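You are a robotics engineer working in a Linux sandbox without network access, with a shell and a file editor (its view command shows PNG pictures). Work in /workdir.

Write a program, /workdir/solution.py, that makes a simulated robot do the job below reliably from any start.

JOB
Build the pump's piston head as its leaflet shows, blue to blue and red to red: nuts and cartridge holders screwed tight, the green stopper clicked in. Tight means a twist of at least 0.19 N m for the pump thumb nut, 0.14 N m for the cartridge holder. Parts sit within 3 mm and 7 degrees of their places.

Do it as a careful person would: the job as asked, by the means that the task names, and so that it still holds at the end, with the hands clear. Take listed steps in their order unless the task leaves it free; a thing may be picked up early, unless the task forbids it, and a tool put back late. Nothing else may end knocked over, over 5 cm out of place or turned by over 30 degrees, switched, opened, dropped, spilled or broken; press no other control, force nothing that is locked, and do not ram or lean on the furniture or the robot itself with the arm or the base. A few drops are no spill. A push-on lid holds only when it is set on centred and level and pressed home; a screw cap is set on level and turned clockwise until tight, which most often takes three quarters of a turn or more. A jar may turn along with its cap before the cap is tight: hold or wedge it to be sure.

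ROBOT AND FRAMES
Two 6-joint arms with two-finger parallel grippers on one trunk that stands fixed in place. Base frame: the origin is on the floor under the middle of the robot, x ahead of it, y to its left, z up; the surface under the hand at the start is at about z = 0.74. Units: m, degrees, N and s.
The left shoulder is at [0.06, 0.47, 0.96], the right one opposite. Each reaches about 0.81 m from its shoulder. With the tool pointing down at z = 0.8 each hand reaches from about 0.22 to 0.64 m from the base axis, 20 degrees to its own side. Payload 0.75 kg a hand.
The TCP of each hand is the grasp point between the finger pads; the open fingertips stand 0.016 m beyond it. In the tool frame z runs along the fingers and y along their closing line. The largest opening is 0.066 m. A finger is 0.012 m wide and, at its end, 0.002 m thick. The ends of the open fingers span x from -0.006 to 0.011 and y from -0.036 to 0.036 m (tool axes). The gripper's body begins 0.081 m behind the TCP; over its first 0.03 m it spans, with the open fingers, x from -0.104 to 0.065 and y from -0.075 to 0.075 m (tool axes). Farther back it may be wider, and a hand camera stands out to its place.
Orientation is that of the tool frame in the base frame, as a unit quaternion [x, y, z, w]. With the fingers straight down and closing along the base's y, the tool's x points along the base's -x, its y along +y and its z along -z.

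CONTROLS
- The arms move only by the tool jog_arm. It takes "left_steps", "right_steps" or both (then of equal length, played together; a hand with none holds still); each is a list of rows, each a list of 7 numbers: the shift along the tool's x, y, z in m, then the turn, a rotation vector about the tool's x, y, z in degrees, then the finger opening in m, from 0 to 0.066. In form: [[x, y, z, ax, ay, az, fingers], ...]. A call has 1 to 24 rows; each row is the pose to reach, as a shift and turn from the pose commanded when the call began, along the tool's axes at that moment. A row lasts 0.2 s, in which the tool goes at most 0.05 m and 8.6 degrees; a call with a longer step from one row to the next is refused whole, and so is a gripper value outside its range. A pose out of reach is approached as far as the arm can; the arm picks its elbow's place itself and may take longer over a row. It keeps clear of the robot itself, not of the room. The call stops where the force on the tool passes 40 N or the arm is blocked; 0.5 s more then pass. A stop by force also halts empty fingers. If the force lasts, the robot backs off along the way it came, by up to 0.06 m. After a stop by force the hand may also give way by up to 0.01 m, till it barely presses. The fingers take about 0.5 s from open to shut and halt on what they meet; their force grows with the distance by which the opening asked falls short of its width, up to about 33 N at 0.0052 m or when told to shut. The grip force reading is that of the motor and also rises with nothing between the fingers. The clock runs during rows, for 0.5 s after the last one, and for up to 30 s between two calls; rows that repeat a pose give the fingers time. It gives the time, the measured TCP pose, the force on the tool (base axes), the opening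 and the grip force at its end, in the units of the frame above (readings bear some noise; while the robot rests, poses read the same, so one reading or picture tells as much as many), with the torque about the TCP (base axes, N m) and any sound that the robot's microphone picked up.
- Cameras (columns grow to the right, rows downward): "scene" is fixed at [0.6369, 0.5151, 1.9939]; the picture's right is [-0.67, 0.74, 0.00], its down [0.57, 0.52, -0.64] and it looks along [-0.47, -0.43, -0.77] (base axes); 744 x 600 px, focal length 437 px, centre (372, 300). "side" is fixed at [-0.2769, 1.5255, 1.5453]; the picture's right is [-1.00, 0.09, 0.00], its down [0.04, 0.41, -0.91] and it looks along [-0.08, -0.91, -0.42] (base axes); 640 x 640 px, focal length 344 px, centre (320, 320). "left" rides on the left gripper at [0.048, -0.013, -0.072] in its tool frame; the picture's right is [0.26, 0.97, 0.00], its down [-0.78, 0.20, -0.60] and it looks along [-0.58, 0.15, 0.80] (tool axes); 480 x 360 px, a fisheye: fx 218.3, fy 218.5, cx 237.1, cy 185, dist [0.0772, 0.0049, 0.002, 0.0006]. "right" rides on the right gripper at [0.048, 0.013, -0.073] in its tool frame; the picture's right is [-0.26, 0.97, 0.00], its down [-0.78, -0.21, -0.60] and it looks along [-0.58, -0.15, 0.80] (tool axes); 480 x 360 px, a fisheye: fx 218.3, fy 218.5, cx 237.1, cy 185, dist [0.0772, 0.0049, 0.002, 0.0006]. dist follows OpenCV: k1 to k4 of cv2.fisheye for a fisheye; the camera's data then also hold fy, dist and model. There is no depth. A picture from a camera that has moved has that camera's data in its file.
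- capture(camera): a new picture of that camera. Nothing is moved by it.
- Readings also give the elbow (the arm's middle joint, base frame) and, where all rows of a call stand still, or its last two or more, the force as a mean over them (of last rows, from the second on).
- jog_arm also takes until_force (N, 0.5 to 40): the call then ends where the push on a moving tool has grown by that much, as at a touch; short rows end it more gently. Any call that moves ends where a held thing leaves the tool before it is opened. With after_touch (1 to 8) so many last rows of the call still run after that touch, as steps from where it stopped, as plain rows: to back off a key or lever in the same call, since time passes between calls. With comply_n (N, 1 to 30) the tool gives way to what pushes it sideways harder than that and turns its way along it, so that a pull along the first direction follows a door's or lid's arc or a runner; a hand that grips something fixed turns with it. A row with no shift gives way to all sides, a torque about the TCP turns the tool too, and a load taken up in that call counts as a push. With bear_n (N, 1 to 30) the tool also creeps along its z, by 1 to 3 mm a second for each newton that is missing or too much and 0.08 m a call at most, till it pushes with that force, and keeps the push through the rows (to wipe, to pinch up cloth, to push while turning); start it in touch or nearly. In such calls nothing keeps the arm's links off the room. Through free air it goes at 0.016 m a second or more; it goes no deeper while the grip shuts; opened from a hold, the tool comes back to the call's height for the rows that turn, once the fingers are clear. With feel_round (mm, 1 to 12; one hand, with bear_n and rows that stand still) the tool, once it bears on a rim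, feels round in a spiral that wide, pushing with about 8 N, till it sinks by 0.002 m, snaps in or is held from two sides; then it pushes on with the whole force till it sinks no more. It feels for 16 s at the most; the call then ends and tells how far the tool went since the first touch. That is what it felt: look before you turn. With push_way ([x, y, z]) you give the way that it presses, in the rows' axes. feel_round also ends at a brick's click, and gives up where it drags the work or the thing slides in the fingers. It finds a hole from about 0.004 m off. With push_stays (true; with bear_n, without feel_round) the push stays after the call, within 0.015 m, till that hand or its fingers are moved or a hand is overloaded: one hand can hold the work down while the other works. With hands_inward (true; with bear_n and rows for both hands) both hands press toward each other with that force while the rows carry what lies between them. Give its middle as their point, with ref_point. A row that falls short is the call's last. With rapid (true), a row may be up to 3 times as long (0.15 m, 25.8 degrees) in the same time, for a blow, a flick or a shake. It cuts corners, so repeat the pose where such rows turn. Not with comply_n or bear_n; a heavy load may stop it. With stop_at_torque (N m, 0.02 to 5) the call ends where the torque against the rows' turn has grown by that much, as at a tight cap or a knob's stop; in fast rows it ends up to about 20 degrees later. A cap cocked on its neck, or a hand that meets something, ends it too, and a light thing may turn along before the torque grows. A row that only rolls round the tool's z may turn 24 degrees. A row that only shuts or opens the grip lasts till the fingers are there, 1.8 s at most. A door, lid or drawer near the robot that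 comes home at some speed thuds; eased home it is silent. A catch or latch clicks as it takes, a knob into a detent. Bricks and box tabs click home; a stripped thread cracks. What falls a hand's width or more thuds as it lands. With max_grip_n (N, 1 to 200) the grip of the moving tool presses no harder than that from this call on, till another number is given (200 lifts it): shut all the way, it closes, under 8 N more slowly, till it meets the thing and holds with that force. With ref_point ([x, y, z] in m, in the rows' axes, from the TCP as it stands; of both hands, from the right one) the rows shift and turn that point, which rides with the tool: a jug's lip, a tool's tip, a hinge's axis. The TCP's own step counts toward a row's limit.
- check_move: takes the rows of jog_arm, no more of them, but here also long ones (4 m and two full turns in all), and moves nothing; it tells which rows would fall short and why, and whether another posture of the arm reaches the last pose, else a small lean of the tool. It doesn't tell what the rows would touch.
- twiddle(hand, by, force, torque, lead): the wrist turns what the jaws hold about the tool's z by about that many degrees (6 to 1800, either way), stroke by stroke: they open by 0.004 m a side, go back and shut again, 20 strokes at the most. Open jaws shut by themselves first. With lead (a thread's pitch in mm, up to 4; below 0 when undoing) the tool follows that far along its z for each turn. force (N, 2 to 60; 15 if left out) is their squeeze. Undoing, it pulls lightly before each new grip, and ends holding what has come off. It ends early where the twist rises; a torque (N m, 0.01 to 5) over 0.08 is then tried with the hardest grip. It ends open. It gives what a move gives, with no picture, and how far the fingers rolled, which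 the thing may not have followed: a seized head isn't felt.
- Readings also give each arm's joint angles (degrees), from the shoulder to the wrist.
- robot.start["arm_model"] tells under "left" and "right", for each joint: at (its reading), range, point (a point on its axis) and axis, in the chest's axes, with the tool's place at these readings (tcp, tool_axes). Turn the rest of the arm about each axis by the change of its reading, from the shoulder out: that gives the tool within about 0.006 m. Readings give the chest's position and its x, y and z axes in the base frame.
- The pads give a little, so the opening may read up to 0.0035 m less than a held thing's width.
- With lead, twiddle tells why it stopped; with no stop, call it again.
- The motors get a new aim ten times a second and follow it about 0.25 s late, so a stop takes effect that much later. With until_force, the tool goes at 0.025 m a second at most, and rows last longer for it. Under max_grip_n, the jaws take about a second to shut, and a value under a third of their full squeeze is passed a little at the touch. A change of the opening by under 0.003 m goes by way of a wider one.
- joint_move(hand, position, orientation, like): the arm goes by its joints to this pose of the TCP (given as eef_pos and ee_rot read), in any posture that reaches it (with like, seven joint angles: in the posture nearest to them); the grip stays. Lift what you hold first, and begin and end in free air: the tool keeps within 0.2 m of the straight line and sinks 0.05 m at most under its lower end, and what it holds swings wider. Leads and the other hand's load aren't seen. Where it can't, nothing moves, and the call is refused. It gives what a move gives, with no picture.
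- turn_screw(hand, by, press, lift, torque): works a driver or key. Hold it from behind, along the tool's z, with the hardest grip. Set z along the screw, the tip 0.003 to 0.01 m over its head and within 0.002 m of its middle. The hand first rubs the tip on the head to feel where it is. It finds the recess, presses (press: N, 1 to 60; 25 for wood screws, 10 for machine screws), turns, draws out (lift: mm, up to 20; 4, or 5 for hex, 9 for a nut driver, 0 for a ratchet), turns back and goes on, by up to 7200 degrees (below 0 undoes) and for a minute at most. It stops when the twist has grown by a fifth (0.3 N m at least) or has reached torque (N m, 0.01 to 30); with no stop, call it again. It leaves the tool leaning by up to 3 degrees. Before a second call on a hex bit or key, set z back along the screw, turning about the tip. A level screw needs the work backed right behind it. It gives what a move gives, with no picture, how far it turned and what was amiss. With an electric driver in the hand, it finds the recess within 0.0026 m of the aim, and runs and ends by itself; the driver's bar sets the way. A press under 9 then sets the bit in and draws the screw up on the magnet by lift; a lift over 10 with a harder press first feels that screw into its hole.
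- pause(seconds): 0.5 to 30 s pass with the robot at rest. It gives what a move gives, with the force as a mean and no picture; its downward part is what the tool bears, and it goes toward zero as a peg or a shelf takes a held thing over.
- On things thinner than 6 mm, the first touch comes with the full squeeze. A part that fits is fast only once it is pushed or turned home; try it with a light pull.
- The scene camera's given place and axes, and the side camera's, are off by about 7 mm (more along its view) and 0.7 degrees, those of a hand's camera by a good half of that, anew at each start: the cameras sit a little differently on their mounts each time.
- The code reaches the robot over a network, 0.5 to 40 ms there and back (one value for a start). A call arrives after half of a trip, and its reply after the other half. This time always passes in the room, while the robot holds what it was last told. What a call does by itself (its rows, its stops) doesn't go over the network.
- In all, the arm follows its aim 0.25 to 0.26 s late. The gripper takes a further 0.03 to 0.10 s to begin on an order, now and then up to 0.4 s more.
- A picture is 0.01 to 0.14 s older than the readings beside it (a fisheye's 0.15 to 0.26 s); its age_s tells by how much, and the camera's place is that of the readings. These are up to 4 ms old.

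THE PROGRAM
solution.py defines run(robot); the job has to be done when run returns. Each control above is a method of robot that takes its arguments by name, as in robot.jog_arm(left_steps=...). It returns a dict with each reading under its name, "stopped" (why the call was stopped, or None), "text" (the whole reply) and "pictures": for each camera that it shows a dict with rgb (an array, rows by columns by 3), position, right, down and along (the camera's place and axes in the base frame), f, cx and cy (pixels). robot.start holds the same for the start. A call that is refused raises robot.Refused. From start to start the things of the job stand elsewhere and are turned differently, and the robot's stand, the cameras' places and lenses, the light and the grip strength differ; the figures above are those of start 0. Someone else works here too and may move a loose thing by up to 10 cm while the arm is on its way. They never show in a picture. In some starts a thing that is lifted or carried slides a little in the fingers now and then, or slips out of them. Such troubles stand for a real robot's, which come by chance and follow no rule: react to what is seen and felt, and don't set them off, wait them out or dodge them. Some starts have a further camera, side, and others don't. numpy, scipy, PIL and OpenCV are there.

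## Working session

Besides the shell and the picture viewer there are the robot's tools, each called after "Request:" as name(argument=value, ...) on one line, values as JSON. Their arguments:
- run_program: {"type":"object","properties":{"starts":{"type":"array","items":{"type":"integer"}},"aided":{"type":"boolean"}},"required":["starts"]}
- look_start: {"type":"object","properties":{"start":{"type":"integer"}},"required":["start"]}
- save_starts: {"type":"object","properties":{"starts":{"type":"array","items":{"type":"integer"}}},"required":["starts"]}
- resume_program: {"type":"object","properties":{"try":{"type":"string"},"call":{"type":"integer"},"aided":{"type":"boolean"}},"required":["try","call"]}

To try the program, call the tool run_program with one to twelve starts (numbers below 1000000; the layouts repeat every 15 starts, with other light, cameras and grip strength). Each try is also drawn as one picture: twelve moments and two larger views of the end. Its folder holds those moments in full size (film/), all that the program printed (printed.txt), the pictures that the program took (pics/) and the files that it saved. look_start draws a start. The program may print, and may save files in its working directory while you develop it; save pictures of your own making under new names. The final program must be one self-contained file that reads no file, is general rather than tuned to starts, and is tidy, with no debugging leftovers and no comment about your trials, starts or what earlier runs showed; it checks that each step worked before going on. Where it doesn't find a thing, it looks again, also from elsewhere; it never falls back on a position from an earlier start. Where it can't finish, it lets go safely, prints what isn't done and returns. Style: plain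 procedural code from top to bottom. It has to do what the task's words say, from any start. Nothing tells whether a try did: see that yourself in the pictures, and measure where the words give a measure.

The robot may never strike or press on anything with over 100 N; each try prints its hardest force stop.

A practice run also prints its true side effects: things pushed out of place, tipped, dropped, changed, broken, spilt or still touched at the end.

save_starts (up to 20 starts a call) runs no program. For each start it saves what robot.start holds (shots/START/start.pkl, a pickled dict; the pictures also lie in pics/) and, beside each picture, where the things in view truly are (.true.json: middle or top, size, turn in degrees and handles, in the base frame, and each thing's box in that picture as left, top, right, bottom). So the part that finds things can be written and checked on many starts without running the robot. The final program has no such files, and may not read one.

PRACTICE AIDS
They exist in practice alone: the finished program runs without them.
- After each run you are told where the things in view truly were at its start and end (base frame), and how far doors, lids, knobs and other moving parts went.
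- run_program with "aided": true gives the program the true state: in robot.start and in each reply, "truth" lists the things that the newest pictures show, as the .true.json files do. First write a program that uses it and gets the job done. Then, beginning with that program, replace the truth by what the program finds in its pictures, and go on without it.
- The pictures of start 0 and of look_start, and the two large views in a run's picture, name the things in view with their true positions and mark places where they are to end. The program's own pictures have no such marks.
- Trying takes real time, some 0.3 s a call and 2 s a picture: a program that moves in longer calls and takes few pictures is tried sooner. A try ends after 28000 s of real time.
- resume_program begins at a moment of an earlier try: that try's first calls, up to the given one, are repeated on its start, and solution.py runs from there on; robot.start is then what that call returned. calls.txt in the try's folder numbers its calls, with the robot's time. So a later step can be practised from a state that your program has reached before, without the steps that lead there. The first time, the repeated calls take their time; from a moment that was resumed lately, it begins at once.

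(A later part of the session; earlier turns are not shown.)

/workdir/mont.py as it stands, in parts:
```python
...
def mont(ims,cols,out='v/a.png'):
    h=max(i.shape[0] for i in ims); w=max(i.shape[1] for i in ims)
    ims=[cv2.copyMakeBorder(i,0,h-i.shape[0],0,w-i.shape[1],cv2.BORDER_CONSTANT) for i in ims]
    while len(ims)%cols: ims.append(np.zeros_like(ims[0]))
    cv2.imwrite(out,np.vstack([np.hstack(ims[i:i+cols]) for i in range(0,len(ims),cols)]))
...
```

```bash
cd /workdir && cat dev.py cheat.py e1.py e2.py fake.py sn.py
```

```text
import pickle, time, json, traceback
np.set_printoptions(precision=2, suppress=True, linewidth=200)
LOG = []
def log(*a):
    s = '%6.1f ' % cell.reply['time_s'] + ' '.join(('%.2f' % x if isinstance(x, (float, np.floating)) else str(x)) for x in a)
    LOG.append(s); open('log.txt', 'a').write(s + '\n')
def mmdeg(s): return np.r_[s[:3] / MM, s[3:] / DEG]
def intray(T): return mmdeg(step_between(np.eye(4), inverse(cell.tray.T) @ T))
def ptray(T): return np.r_[within(cell.tray.T, T[:3, 3]) / MM, T[:2, 2] / DEG]
NV = [0]
def snap(v, name, bodies=None):
    im = cv2.resize(v.image.astype('u1')[..., ::-1].copy(), None, fx=2, fy=2, interpolation=cv2.INTER_CUBIC)
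    bodies = [cell.tray] + cell.parts if bodies is None else bodies
    if bodies:
        for q in project(v, visible_edges(v, bodies, [], 2)[0]): im[int(round(q[1] * 2 + .5)), int(round(q[0] * 2 + .5))] = (255, 0, 255)
    NV[0] += 1
    cv2.imwrite('v%03d_%s.jpg' % (NV[0], name.replace(' ', '_')), im[::-1, ::-1], [cv2.IMWRITE_JPEG_QUALITY, 93])
def err(arm): return mmdeg(pose_error(arm, arm.q)[0])
import re as _re
class Spy:
    def __init__(s, robot, n=0): s.r = robot; s.n = n; s.start = robot.start; s.Refused = robot.Refused; s.seen = set()
    def __getattr__(s, name):
        def f(**k):
            s.n += 1; r = getattr(s.r, name)(**k)
            for line in r['text'].split('\n'):
                key = _re.sub(r'[-\d.]+', '#', line)
                if name != 'capture' and not _re.match(r'(left_|right_|time_s|chest|left joints|right joints)', line) and (key not in s.seen or _re.search('short|sound|heard|stop|click|thud|slid|left the', line)):
                    s.seen.add(key); log('   TEXT', s.n, name, line[:400])
            return r
        return f
def save_state():
    d = dict(vars(cell)); d.pop('robot'); d.pop('reply'); pickle.dump(d, open('state_%d.pkl' % cell.robot.n, 'wb')); log('STATE', cell.robot.n)
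def load_state(robot, run, n):
    vars(cell).update(pickle.load(open(f'/workdir/runs/{run}/state_{n}.pkl', 'rb'))); cell.robot = Spy(robot, n); take_readings(robot.start)
    for k in KINDS.values(): k.table = grip_table(k)
    for p in cell.parts: p.kind = KINDS[p.name]; p.shape = p.kind.shape
    cell.tray.shape = TRAY; cell.table.shape = TABLE
NAMES = {'pump piston': 'piston', 'pump thumb nut': 'thumb nut', 'inlet check cartridge': 'inlet cartridge', 'outlet check cartridge': 'outlet cartridge', 'purge stopper': 'stopper'}
def truth_parts(tr):
    out = []
    for t in tr:
        n = NAMES.get(t['name'], t['name'])
        if n in KINDS:
            out.append(SimpleNamespace(name=n, kind=KINDS[n], shape=KINDS[n].shape, fitted=False, T=pose([*t['centre'][:2], t['foot_top_z'][0]], rot_z((t['yaw'] + 90) * DEG * bool(KINDS[n].long)))))
    return out
def setup(robot):
    cell.robot = robot = Spy(robot)
    cell.arms = {h: SimpleNamespace(hand=h, shoulder=np.array([.06, .47 * SIDE[h], .96]), fixes=[], lags=np.zeros((2, 6)), asked=WIDEST, load=None, mount=drawn_mount(h)) for h in HANDS}
    take_readings(robot.start)
    for k in KINDS.values(): k.table = grip_table(k)
    cell.parts = truth_parts(robot.start['truth'])
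    c = np.mean([p.T[:3, 3] for p in cell.parts if p.name == 'piston'], 0)
    T = pose([c[0] + .065, c[1] - .275, TRAY_FLOOR])
    cell.tray = SimpleNamespace(T=T, shape=TRAY); cell.table = SimpleNamespace(T=T, shape=TABLE)
    cell.leaflet = SimpleNamespace(T=T @ pose((.15, 0, -.006), rot_y(35 * DEG)), shape=shape(filling=[(0, 10, -350, 350, 0, 320)]))
    for arm in cell.arms.values():
        s = SIDE[arm.hand]; pics = []
        restate(arm, posture(arm, pose(carried(T, (-.14, .3 * s, .24)), hand_axes(-20 * DEG * s, 12 * DEG))))
    for arm in cell.arms.values():
        s = SIDE[arm.hand]
        pics = [robot.start['pictures'][arm.hand], robot.capture(camera=arm.hand)['pictures'][arm.hand]]
        fit_mount(arm, pics); v = hand_view(arm, pics[1]); locate(v); log('first', v.match, v.support, mmdeg(step_between(drawn_mount(arm.hand), arm.mount)))
        travel(arm, pose(carried(T, (-.09, .17 * s, .17)), hand_axes(-35 * DEG * s, 20 * DEG)))
        v = look(arm); log('second', v.match, v.support, err(arm))
        park(arm)
def pick(part, plan, force=200):
    arm = plan.arm
    arm.asked = min(plan.width + .024, WIDEST)
    travel(arm, shifted(part.T @ plan.taking, .035 * UP))
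    v = look(arm)
    b = fit_body([v], part.shape, part.T, spread((3, 3, .2), (.1, .1, 2 if part.kind.long else .01)), without([cell.tray] + cell.parts, part))
    log('hover', v.match, v.support, err(arm), 'part', b.match, b.support, mmdeg(step_between(part.T, b.T))); part.T = b.T; snap(v, 'hover')
    goal = part.T @ plan.taking
    arm.asked = min(plan.width + .014, WIDEST)
    glide(arm, shifted(goal, .005 * UP), .012); log('down', mmdeg(step_between(goal, tool_pose(arm))))
    for i in range(4):
        steer(arm, pose(TIP), goal @ pose(TIP)); m = mmdeg(step_between(goal @ pose(TIP), tool_pose(arm) @ pose(TIP))); log('steer', m)
        if length(m[:2]) < .8 and m[2] < 1.2: break
    set_grip(arm, 0, force, 3)
    log('grip', arm.opening / MM, cell.reply[arm.hand + '_grasp_force'], mmdeg(step_between(goal, tool_pose(arm))))
    arm.load = part; arm.hold = inverse(tool_pose(arm)) @ part.T
    arm.hold[1, 3] -= carried(arm.hold, carried(plan.taking, TIP))[1]
    sink(arm, -.035, .012)
def see_hold(arm, name):
    part = arm.load; v = look(arm); tool = v.C @ inverse(arm.mount); T = tool @ arm.hold
    cov = spread_at(respread(tool[:3, :3], spread((1.5, .7, 1), (1.5, 3, .5))), T[:3, 3] - carried(tool, TIP))
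    b = fit_body([v], part.shape, T, cov, [cell.tray] + without(cell.parts, part))
    new = inverse(tool) @ b.T
    log(name, 'cam', v.match, v.support, err(arm), 'held', b.match, b.support, 'dhold', mmdeg(step_between(arm.hold, new)), 'at', ptray(b.T))
    part.T = b.T; snap(v, name)
    return new
def status(arm, tag):
    r = cell.reply; T = tool_pose(arm); tq = np.array(r[arm.hand + '_ft_torque'])
    log(tag, ptray(T @ arm.hold), 'az', heading(-T[:3, 0]) / DEG, r[arm.hand + '_contact_force'], tq, 'roll', tq @ T[:3, 2], (arm.q - arm.aim) / DEG, arm.opening / MM)
def enter(part, plan):
    arm = plan.arm; k = part.kind
    above = shifted(plan.target @ plan.leaving @ inverse(plan.taking), (k.entry_z - k.seat_z) * UP)
    travel(arm, shifted(above, .022 * UP) @ inverse(arm.hold))
    arm.hold = see_hold(arm, 'above')
    glide(arm, shifted(above, .008 * UP) @ inverse(arm.hold), .006); log('near', ptray(tool_pose(arm) @ arm.hold))
    for i in range(5):
        steer(arm, arm.hold, shifted(above, .003 * UP)); log('steer', ptray(tool_pose(arm) @ arm.hold))
        if length((tool_pose(arm) @ arm.hold - above)[:2, 3]) < .5 * MM: break
    see_hold(arm, 'near')
    for i in range(4):
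        steer(arm, arm.hold, above, .005); status(arm, 'press')
        if (tool_pose(arm) @ arm.hold - above)[2, 3] < -3 * MM: break
    sink(arm, min((tool_pose(arm) @ arm.hold - plan.target)[2, 3] + .004, .05 if k.height > .02 else .01)); status(arm, 'sunk')
    see_hold(arm, 'in')
def leave(part, plan):
    arm = plan.arm; relax(arm)
    set_grip(arm, plan.width + .008); arm.load = None
    sink(arm, -.04, .015)
    v = look(arm); b = fit_body([v], part.shape, pose(np.r_[plan.target[:2, 3], part.T[2, 3]]), spread((.5, .5, 4), .5), [cell.tray] + without(cell.parts, part))
    part.T = b.T; part.fitted = True; log('after', b.match, ptray(b.T)); snap(v, 'after')
def choose(name, y):
    k = KINDS[name]
    plans = [(p, plan_carry(p, [cell.tray.T @ pose((0, y, k.seat_z))], k.entry_z - k.seat_z + .02)) for p in cell.parts if p.name == name and not p.fitted]
    part, plan = min([x for x in plans if x[1]], key=lambda x: x[1].cost)
    log('PLAN', name, y, plan.arm.hand, plan.cost, 180 - tilt(plan.taking) / DEG, heading(-plan.taking[:3, 0]) / DEG, heading(-plan.leaving[:3, 0]) / DEG)
    o = cell.arms[OTHER[plan.arm.hand]]
    if abs(tool_pose(o)[1, 3]) < .5: park(o)
    return part, plan
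def tru(arm, name):
    t = cell.robot.capture(camera=arm.hand)['truth']
    log('   truth', [(x['centre'], x['yaw'], x['tilt'], {k: x[k] for k in x if k not in ('name', 'centre', 'size', 'yaw', 'tilt', 'box')}) for x in t if name in x['name'] and x['centre'][2] > .8])
def best_stroke(arm, part, T):
    costs = grip_costs(arm, part, T, .005, .014)[0]; best = (0,)
    for li, row in enumerate(costs):
        ok = np.r_[False, row < 4, False]; e = np.flatnonzero(np.diff(ok))
        for a, b in zip(e[::2], e[1::2]):
            sc = (b - 1 - a) * 10 - li * 5 * 1.0
            if sc > best[0]: best = (sc, li * 5 * DEG, (-180 + 10 * (b - 1)) * DEG, (-180 + 10 * a) * DEG)
    return best[1:]
def screw(part, plan, n, force, pace=20):
    arm = plan.arm; k = part.kind; c = plan.target[:3, 3]; h = k.grips[0, 0]
    T0 = tool_pose(arm); z = (T0 @ arm.hold)[2, 3]
    follow(arm, [motor_angles(arm, shifted(swung(T0, c, -i * DEG), -.005 * UP)) for i in (5, 10, 15, 20, 25, 30)], free=False); status(arm, ' first')
    lean, a0, a1 = best_stroke(arm, part, plan.target); log('stroke', lean / DEG, a0 / DEG, a1 / DEG)
    relax(arm); set_grip(arm, .04, force, 1)
    P = pose((*c[:2], z)); glide(arm, P @ grip_pose(a1, lean, h)); arm.hold = inverse(grip_pose(0, lean, h))
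    m = 2 + int((a0 - a1) / (pace * DEG))
    for i in range(n):
        P = pose((*c[:2], max(z - i * .0003, z - .004)))
        qs = [motor_angles(arm, P @ grip_pose(a, lean, h)) for a in np.linspace(a0, a1, m)]
        rest = arm.q - joint_lag(arm, arm.q, np.zeros(6)); arm.way = np.zeros(6)
        back = leading_aims(arm, qs[-1], qs[-2::-1]); fwd = leading_aims(arm, qs[0], qs[1:])
        send(arm, [rest] * 2 + back + back[-1:] * 2 + fwd + fwd[-1:], [.038] * (len(back) + 3) + [.018] * (len(fwd) + 2), rapid=True, max_grip_n=force)
        status(arm, 'cycle %d %.0f' % (i, cell.reply[arm.hand + '_grasp_force']))
        tq = np.array(cell.reply[arm.hand + '_ft_torque']) @ tool_pose(arm)[:3, 2]
        if i % 4 == 0 or tq < -.13: tru(arm, part.name)
        if tq < -.16: break
    relax(arm); set_grip(arm, .04, 200, 1); a = (a0 + a1) / 2 - 5 * DEG
    glide(arm, P @ grip_pose(a, lean, h)); set_grip(arm, 0, 200, 2); tru(arm, part.name); T0 = chain(arm, arm.q)[0]; last = arm.q; cc = carried(T0, TIP)
    for i in range(1, 12):
        q = posture(arm, swung(T0, cc, -i * 2 * DEG)); send(arm, leading_aims(arm, last, [q]) * 3); last = q; status(arm, 'tight')
        if np.array(cell.reply[arm.hand + '_ft_torque']) @ tool_pose(arm)[:3, 2] < -.42: break
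    log(cell.reply['text'].replace('\n', ' | ')); tru(arm, part.name)
def run(robot):
    load_state(robot, '007_start0', 270)
    cell.parts.append(SimpleNamespace(name='stopper', kind=KINDS['stopper'], shape=STOPPER, fitted=False, T=pose((.587, -.084, .746))))
    try:
        log('clock', time.time() % 10000)
        part, plan = choose('thumb nut', .063); arm = plan.arm
        pick(part, plan); enter(part, plan); screw(part, plan, 22, 12); leave(part, plan); save_state()
        log('clock', time.time() % 10000)
        part, plan = choose('inlet cartridge', .025); arm = plan.arm
        pick(part, plan); enter(part, plan); leave(part, plan); tru(arm, 'cartridge'); save_state()
        KINDS['cartridge holder'].entry_z = part.T[2, 3] + .032 - TRAY_FLOOR
        part, plan = choose('cartridge holder', .025); arm = plan.arm
        pick(part, plan); enter(part, plan); tru(arm, 'holder'); screw(part, plan, 22, 12); leave(part, plan); save_state()
        log('clock', time.time() % 10000)
        part, plan = choose('stopper', 0); arm = plan.arm
        pick(part, plan); enter(part, plan); tru(arm, 'stopper'); leave(part, plan); tru(arm, 'stopper'); save_state()
    except Exception: log(traceback.format_exc()); log(cell.reply['text'])
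# kinematic stand-in for catching coding errors
import sys,os,pickle,json,numpy as np
g={}; exec(compile(open('/workdir/solution.py').read(),'/workdir/solution.py','exec'),g)
sys.path.insert(0,'/workdir'); import kin0
from scipy.spatial.transform import Rotation as R
class Fake:
    class Refused(Exception): pass
    def __init__(s,n):
        s.start=pickle.load(open(f'/workdir/shots/{n}/start.pkl','rb')); s.start['truth']=json.load(open(f'/workdir/shots/{n}/pics/000_scene.true.json'))['things']
        s.T={h:kin0.readT(s.start,h) for h in('left','right')}; s.w=dict(left=.066,right=.066); s.t=0
    def rep(s):
        r=dict(s.start,time_s=s.t,stopped=None)
        for h in s.T:
            q=kin0.ik(h,s.T[h])+np.radians([0,.3,.3,0,0,0]); T=kin0.fk(h,q); r[h+'_eef_pos']=T[:3,3]; r[h+'_ee_rot']=R.from_matrix(T[:3,:3]).as_quat(); r[h+'_joint angles']=np.insert(np.degrees(q)*kin0.SG[h],2,0); r[h+'_grip_width']=s.w[h]
        return r
    def jog_arm(s,**k):
        for h in s.T:
            if h+'_steps' in k:
                r=k[h+'_steps'][-1]; s.T[h]=s.T[h]@kin0.pose(r[:3],R.from_rotvec(r[3:6],degrees=True).as_matrix()); s.w[h]=r[6]; s.t+=.5+.2*len(k[h+'_steps'])
        return s.rep()
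    def joint_move(s,hand,position,orientation): s.T[hand]=kin0.pose(position,R.from_quat(orientation).as_matrix()); return s.rep()
    def check_move(s,**k): return dict(text="ok")
    def pause(s,seconds): return s.rep()
    def capture(s,camera): return s.start
os.makedirs('/tmp/fake',exist_ok=True); os.chdir('/tmp/fake'); os.system('rm -f *')
g['run'](Fake(int(sys.argv[1])))
import sys,glob,cv2,os
from mont import mont
run=glob.glob(f'runs/{sys.argv[1]}')[0]; cols=int(sys.argv[2]); sc=float(sys.argv[3]); crop=sys.argv[4]=='c'
fs=sorted(glob.glob(run+'/v*.jpg')); ims=[]
for n in sys.argv[5:]:
    if n[0].isdigit():
        a,b=(n.split('-')+[n])[:2]; sel=[f for f in fs if int(a)<=int(os.path.basename(f)[1:4])<=int(b)]
    else: sel=[f for f in fs if n in os.path.basename(f)]
    for f in sel:
        a=cv2.imread(f)
        if crop: a=a[220:660,240:720]
        a=cv2.resize(a,None,fx=sc,fy=sc,interpolation=cv2.INTER_AREA if sc<1 else cv2.INTER_CUBIC); cv2.putText(a,os.path.basename(f)[1:-4],(4,16),0,.5,(0,255,255),1); ims.append(a)
mont(ims,cols)
```

View /workdir/start0/pics/000_scene.png

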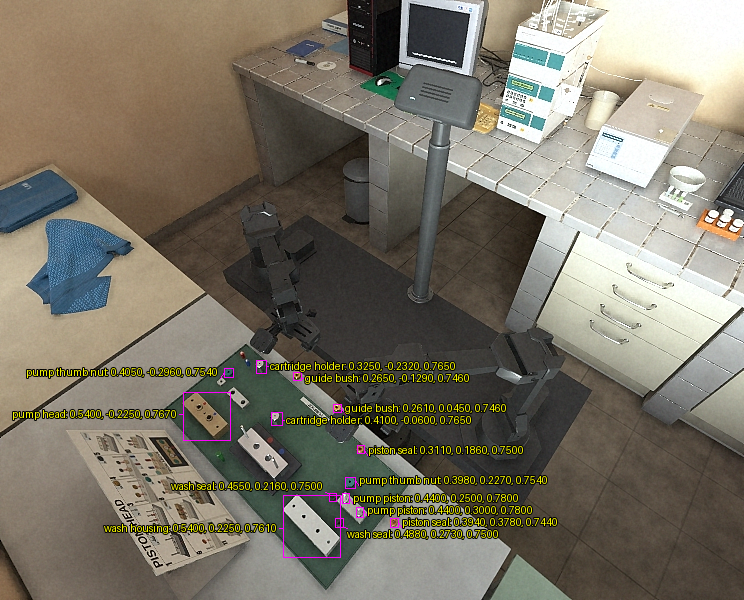

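```bash
cd /workdir && ls runs runs/003_start0 runs/003_start0/pics | head -120; cat mont.py; cat shots/0/pics/000_scene.true.json | head -c 3000; cat runs/003_start0/calls.txt | head -30
```

```text
runs:
002_start0
003_start0
003_start13
003_start2
003_start3
003_start5
003_start9
004_start0
005_start0
005_start2
005_start3
005_start5
006_start0
007_start0
007_start4
008_start0
009_start0
010_start0
011_start0

runs/003_start0:
calls.txt
film
film.png
log.pkl
pics
printed.txt
solution.py

runs/003_start0/pics:
000_left.json
000_left.png
000_right.json
000_right.png
000_scene.json
000_scene.png
000_side.json
000_side.png
005_right.json
005_right.png
011_right.json
011_right.png
017_right.json
017_right.png
026_right.json
026_right.png
032_right.json
032_right.png
037_right.json
037_right.png
043_right.json
043_right.png
053_right.json
053_right.png
058_right.json
058_right.png
064_right.json
064_right.png
069_right.json
069_right.png
075_right.json
075_right.png
081_right.json
081_right.png
086_right.json
086_right.png
092_left.json
092_left.png
093_right.json
093_right.png
097_left.json
097_left.png
098_right.json
098_right.png
101_left.json
101_left.png
102_right.json
102_right.png
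106_left.json
106_left.png
107_right.json
107_right.png
111_left.json
111_left.png
112_right.json
112_right.png
116_left.json
116_left.png
117_right.json
117_right.png
120_left.json
120_left.png
121_right.json
121_right.png
125_left.json
125_left.png
126_right.json
126_right.png
130_left.json
130_left.png
131_right.json
131_right.png
134_left.json
134_left.png
135_right.json
135_right.png
import sys,cv2,numpy as np,glob,os
def mont(ims,cols,out='v/a.png'):
    h=max(i.shape[0] for i in ims); w=max(i.shape[1] for i in ims)
    ims=[cv2.copyMakeBorder(i,0,h-i.shape[0],0,w-i.shape[1],cv2.BORDER_CONSTANT) for i in ims]
    while len(ims)%cols: ims.append(np.zeros_like(ims[0]))
    cv2.imwrite(out,np.vstack([np.hstack(ims[i:i+cols]) for i in range(0,len(ims),cols)]))
if __name__=='__main__':
    run,out,scale,cols=sys.argv[1],sys.argv[2],float(sys.argv[3]),int(sys.argv[4])
    run=glob.glob(f'runs/{run}*')[0]
    ims=[]
    fs=[]
    allf=sorted(glob.glob(f'{run}/pics/*.png'),key=lambda f:int(os.path.basename(f).split('_')[0]))
    for n in sys.argv[5:]:
        a,b=(n.split('-')+[n])[:2]
        fs+=[f for f in allf if int(a)<=int(os.path.basename(f).split('_')[0])<=int(b)]
    for f in fs:
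        a=cv2.imread(f)
        if a.shape[0]==360: a=a[::-1,::-1]
        else: a=cv2.resize(a,(480,360),interpolation=cv2.INTER_AREA)
        a=cv2.resize(a,None,fx=scale,fy=scale,interpolation=cv2.INTER_CUBIC)
        cv2.putText(a,os.path.basename(f)[:-4],(5,18),0,.55,(0,255,255),1); ims.append(a)
    mont(ims,cols,f'v/{out}.png')
{"time_s": 0.0, "things": [{"name": "pump piston", "centre": [0.44, 0.3, 0.78], "size": [0.016, 0.016, 0.068], "yaw": -90.0, "tilt": 0, "foot_top_z": [0.746, 0.814], "box": [356, 507, 363, 517]}, {"name": "guide bush", "centre": [0.261, 0.045, 0.746], "size": [0.024, 0.024, 0.012], "yaw": -16.0, "tilt": 0, "foot_top_z": [0.74, 0.752], "box": [333, 404, 341, 412]}, {"name": "wash seal", "centre": [0.455, 0.216, 0.75], "size": [0.02, 0.02, 0.009], "yaw": 18.0, "tilt": 0, "foot_top_z": [0.746, 0.755], "box": [329, 493, 336, 501]}, {"name": "piston seal", "centre": [0.394, 0.378, 0.744], "size": [0.02, 0.02, 0.009], "yaw": -123.0, "tilt": 0, "foot_top_z": [0.74, 0.749], "box": [390, 518, 398, 527]}, {"name": "pump piston", "centre": [0.44, 0.25, 0.78], "size": [0.016, 0.016, 0.068], "yaw": -90.0, "tilt": 0, "foot_top_z": [0.746, 0.814], "box": [342, 493, 349, 503]}, {"name": "guide bush", "centre": [0.265, -0.129, 0.746], "size": [0.024, 0.024, 0.012], "yaw": -71.0, "tilt": 0, "foot_top_z": [0.74, 0.752], "box": [293, 372, 301, 380]}, {"name": "wash seal", "centre": [0.488, 0.273, 0.75], "size": [0.02, 0.02, 0.009], "yaw": -80.0, "tilt": 0, "foot_top_z": [0.746, 0.755], "box": [335, 518, 343, 527]}, {"name": "piston seal", "centre": [0.311, 0.186, 0.75], "size": [0.02, 0.02, 0.009], "yaw": 64.0, "tilt": 0, "foot_top_z": [0.746, 0.755], "box": [357, 445, 364, 453]}, {"name": "wash housing", "centre": [0.54, 0.225, 0.761], "size": [0.156, 0.05, 0.03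], "yaw": -90.0, "tilt": 0, "foot_top_z": [0.746, 0.776], "box": [283, 495, 340, 557]}, {"name": "pump head", "centre": [0.54, -0.225, 0.767], "size": [0.156, 0.05, 0.042], "yaw": -90.0, "tilt": 0, "foot_top_z": [0.746, 0.788], "box": [183, 392, 230, 440]}, {"name": "inlet check cartridge", "centre": [0.342, -0.278, 0.762], "size": [0.012, 0.012, 0.032], "yaw": -88.0, "tilt": 0, "foot_top_z": [0.746, 0.778]}, {"name": "outlet check cartridge", "centre": [0.335, -0.313, 0.762], "size": [0.012, 0.012, 0.032], "yaw": 106.0, "tilt": 0, "foot_top_z": [0.746, 0.778]}, {"name": "pump thumb nut", "centre": [0.398, 0.227, 0.754], "size": [0.026, 0.026, 0.017], "yaw": -95.0, "tilt": 0, "foot_top_z": [0.746, 0.763], "box": [345, 477, 355, 488]}, {"name": "cartridge holder", "centre": [0.41, -0.06, 0.765], "size": [0.026, 0.026, 0.038], "yaw": 156.0, "tilt": 0, "foot_top_z": [0.746, 0.784], "box": [271, 412, 282, 425]}, {"name": "pump thumb nut", "centre": [0.405, -0.296, 0.754], "size": [0.026, 0.026, 0.017], "yaw": 26.0, "tilt": 0, "foot_top_z": [0.746, 0.763], "box": [224, 368, 233, 377]}, {"name": "cartridge holder", "centre": [0.325, -0.232, 0.765], "size": [0.026, 0.026, 0.038], "yaw": -51.0, "tilt": 0, "foot_top_z": [0.746, 0.784], "box": [256, 360, 266, 373]}]}1 1.4 s joint_move
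2 2.9 s joint_move
3 3.6 s jog_arm
4 4.7 s pause
5 4.7 s capture
6 5.4 s jog_arm
7 6.1 s jog_arm
8 6.8 s jog_arm
9 7.9 s pause
10 7.9 s capture
11 8.6 s jog_arm
12 9.3 s jog_arm
13 10.1 s jog_arm
14 11.1 s pause
15 11.1 s capture
16 12.1 s pause
17 13.6 s pause
18 18.1 s pause
19 18.9 s jog_arm
20 19.6 s jog_arm
21 20.3 s jog_arm
22 21.3 s pause
23 21.3 s capture
24 22.1 s jog_arm
25 22.8 s jog_arm
26 23.5 s jog_arm
27 24.5 s pause
28 24.6 s capture
29 25.3 s jog_arm
30 26.0 s jog_arm
```

```bash
cd /workdir && python3 mont.py 003_start0 a 1 4 92-135 && ls runs/011_start0/*.jpg runs/007_start0/*.jpg | xargs -n1 basename | tr '\n' ' '; cat > lay.py <<'E'
import json,numpy as np,cv2,glob
from mont import mont
col={'pump piston':(255,255,255),'guide bush':(0,200,255),'wash seal':(0,0,0),'piston seal':(0,100,255),'wash housing':(240,240,240),'pump head':(120,170,210),'inlet check cartridge':(255,80,0),'outlet check cartridge':(0,0,255),'pump thumb nut':(180,160,0),'cartridge holder':(200,200,200),'purge stopper':(0,255,0)}
ims=[]
for n in range(15):
    th={}
    for f in glob.glob(f'shots/{n}/pics/*.true.json'):
        for t in json.load(open(f))['things']: th[(t['name'],tuple(t['centre']))]=t
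    th=list(th.values())
    c=np.mean([t['centre'] for t in th if t['name']=='pump piston'],0)+(.065,-.275,0)
    S=600; im=np.full((370,660,3),120,'u1')
    P=lambda x,y:(int(330-y*S),int(370-(x-.2)*S))
    cv2.rectangle(im,P(c[0]-.21,c[1]-.35),P(c[0]+.109,c[1]+.35),(60,100,60),-1)
    cv2.rectangle(im,P(c[0]-.051,c[1]-.092),P(c[0]+.051,c[1]+.092),(50,50,50),-1)
    for b in [(-80.6,-49.3,234.4,315.6),(-78.5,-51.3,-243.3,-166.3),(-75.2,-54.4,-300.1,-279.4)]:
        cv2.rectangle(im,P(c[0]+b[0]/1e3,c[1]+b[2]/1e3),P(c[0]+b[1]/1e3,c[1]+b[3]/1e3),(160,160,160),-1)
    for t in th:
        x,y,z=t['centre']
        if t['name'] not in col: print(n,t); continue
        if t['size'][0]>.1:
            a=np.radians(t['yaw']); u=np.array([np.cos(a),np.sin(a)])*.078; v=np.array([-np.sin(a),np.cos(a)])*.025
            cv2.fillConvexPoly(im,np.array([P(*(np.array([x,y])+i*u+j*v)) for i,j in((1,1),(1,-1),(-1,-1),(-1,1))]),col[t['name']])
            cv2.putText(im,'%d'%t['yaw'],P(x,y),0,.4,(0,0,0))
        else:
            cv2.circle(im,P(x,y),int(t['size'][1]/2*S),col[t['name']],-1)
            if t['tilt']>3: cv2.putText(im,'t%d'%t['tilt'],P(x,y),0,.4,(255,255,255))
    cv2.putText(im,f'{n} n={len(th)}',(5,18),0,.6,(0,255,255),2); ims.append(im)
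mont(ims,3,'v/b.png')
E
python3 lay.py
```

```text
v001_hover.jpg v002_above.jpg v003_near.jpg v004_in.jpg v005_after.jpg v006_hover.jpg v007_above.jpg v008_near.jpg v009_in.jpg v010_after.jpg v011_hover.jpg v012_above.jpg v013_near.jpg v014_in.jpg v015_after.jpg v016_hover.jpg v017_above.jpg v018_near.jpg v019_in.jpg v020_after.jpg v021_hover.jpg v022_above.jpg v023_near.jpg v024_in.jpg v025_after.jpg v026_hover.jpg v027_above.jpg v028_near.jpg v029_in.jpg v030_after.jpg v031_hover.jpg v032_above.jpg v033_near.jpg v034_in.jpg v035_after.jpg v036_hover.jpg v037_above.jpg v038_near.jpg v039_in.jpg v040_after.jpg v041_hover.jpg v042_above.jpg v043_near.jpg v044_in.jpg v045_after.jpg v046_hover.jpg v047_above.jpg v048_near.jpg v049_in.jpg v050_after.jpg v001_hover.jpg v002_above.jpg v003_near.jpg v004_in.jpg v005_after.jpg v006_hover.jpg v007_above.jpg v008_near.jpg v009_in.jpg v010_after.jpg v011_hover.jpg v012_above.jpg v013_near.jpg v014_in.jpg v015_after.jpg v016_hover.jpg v017_above.jpg v018_near.jpg v019_in.jpg v020_after.jpg 
```

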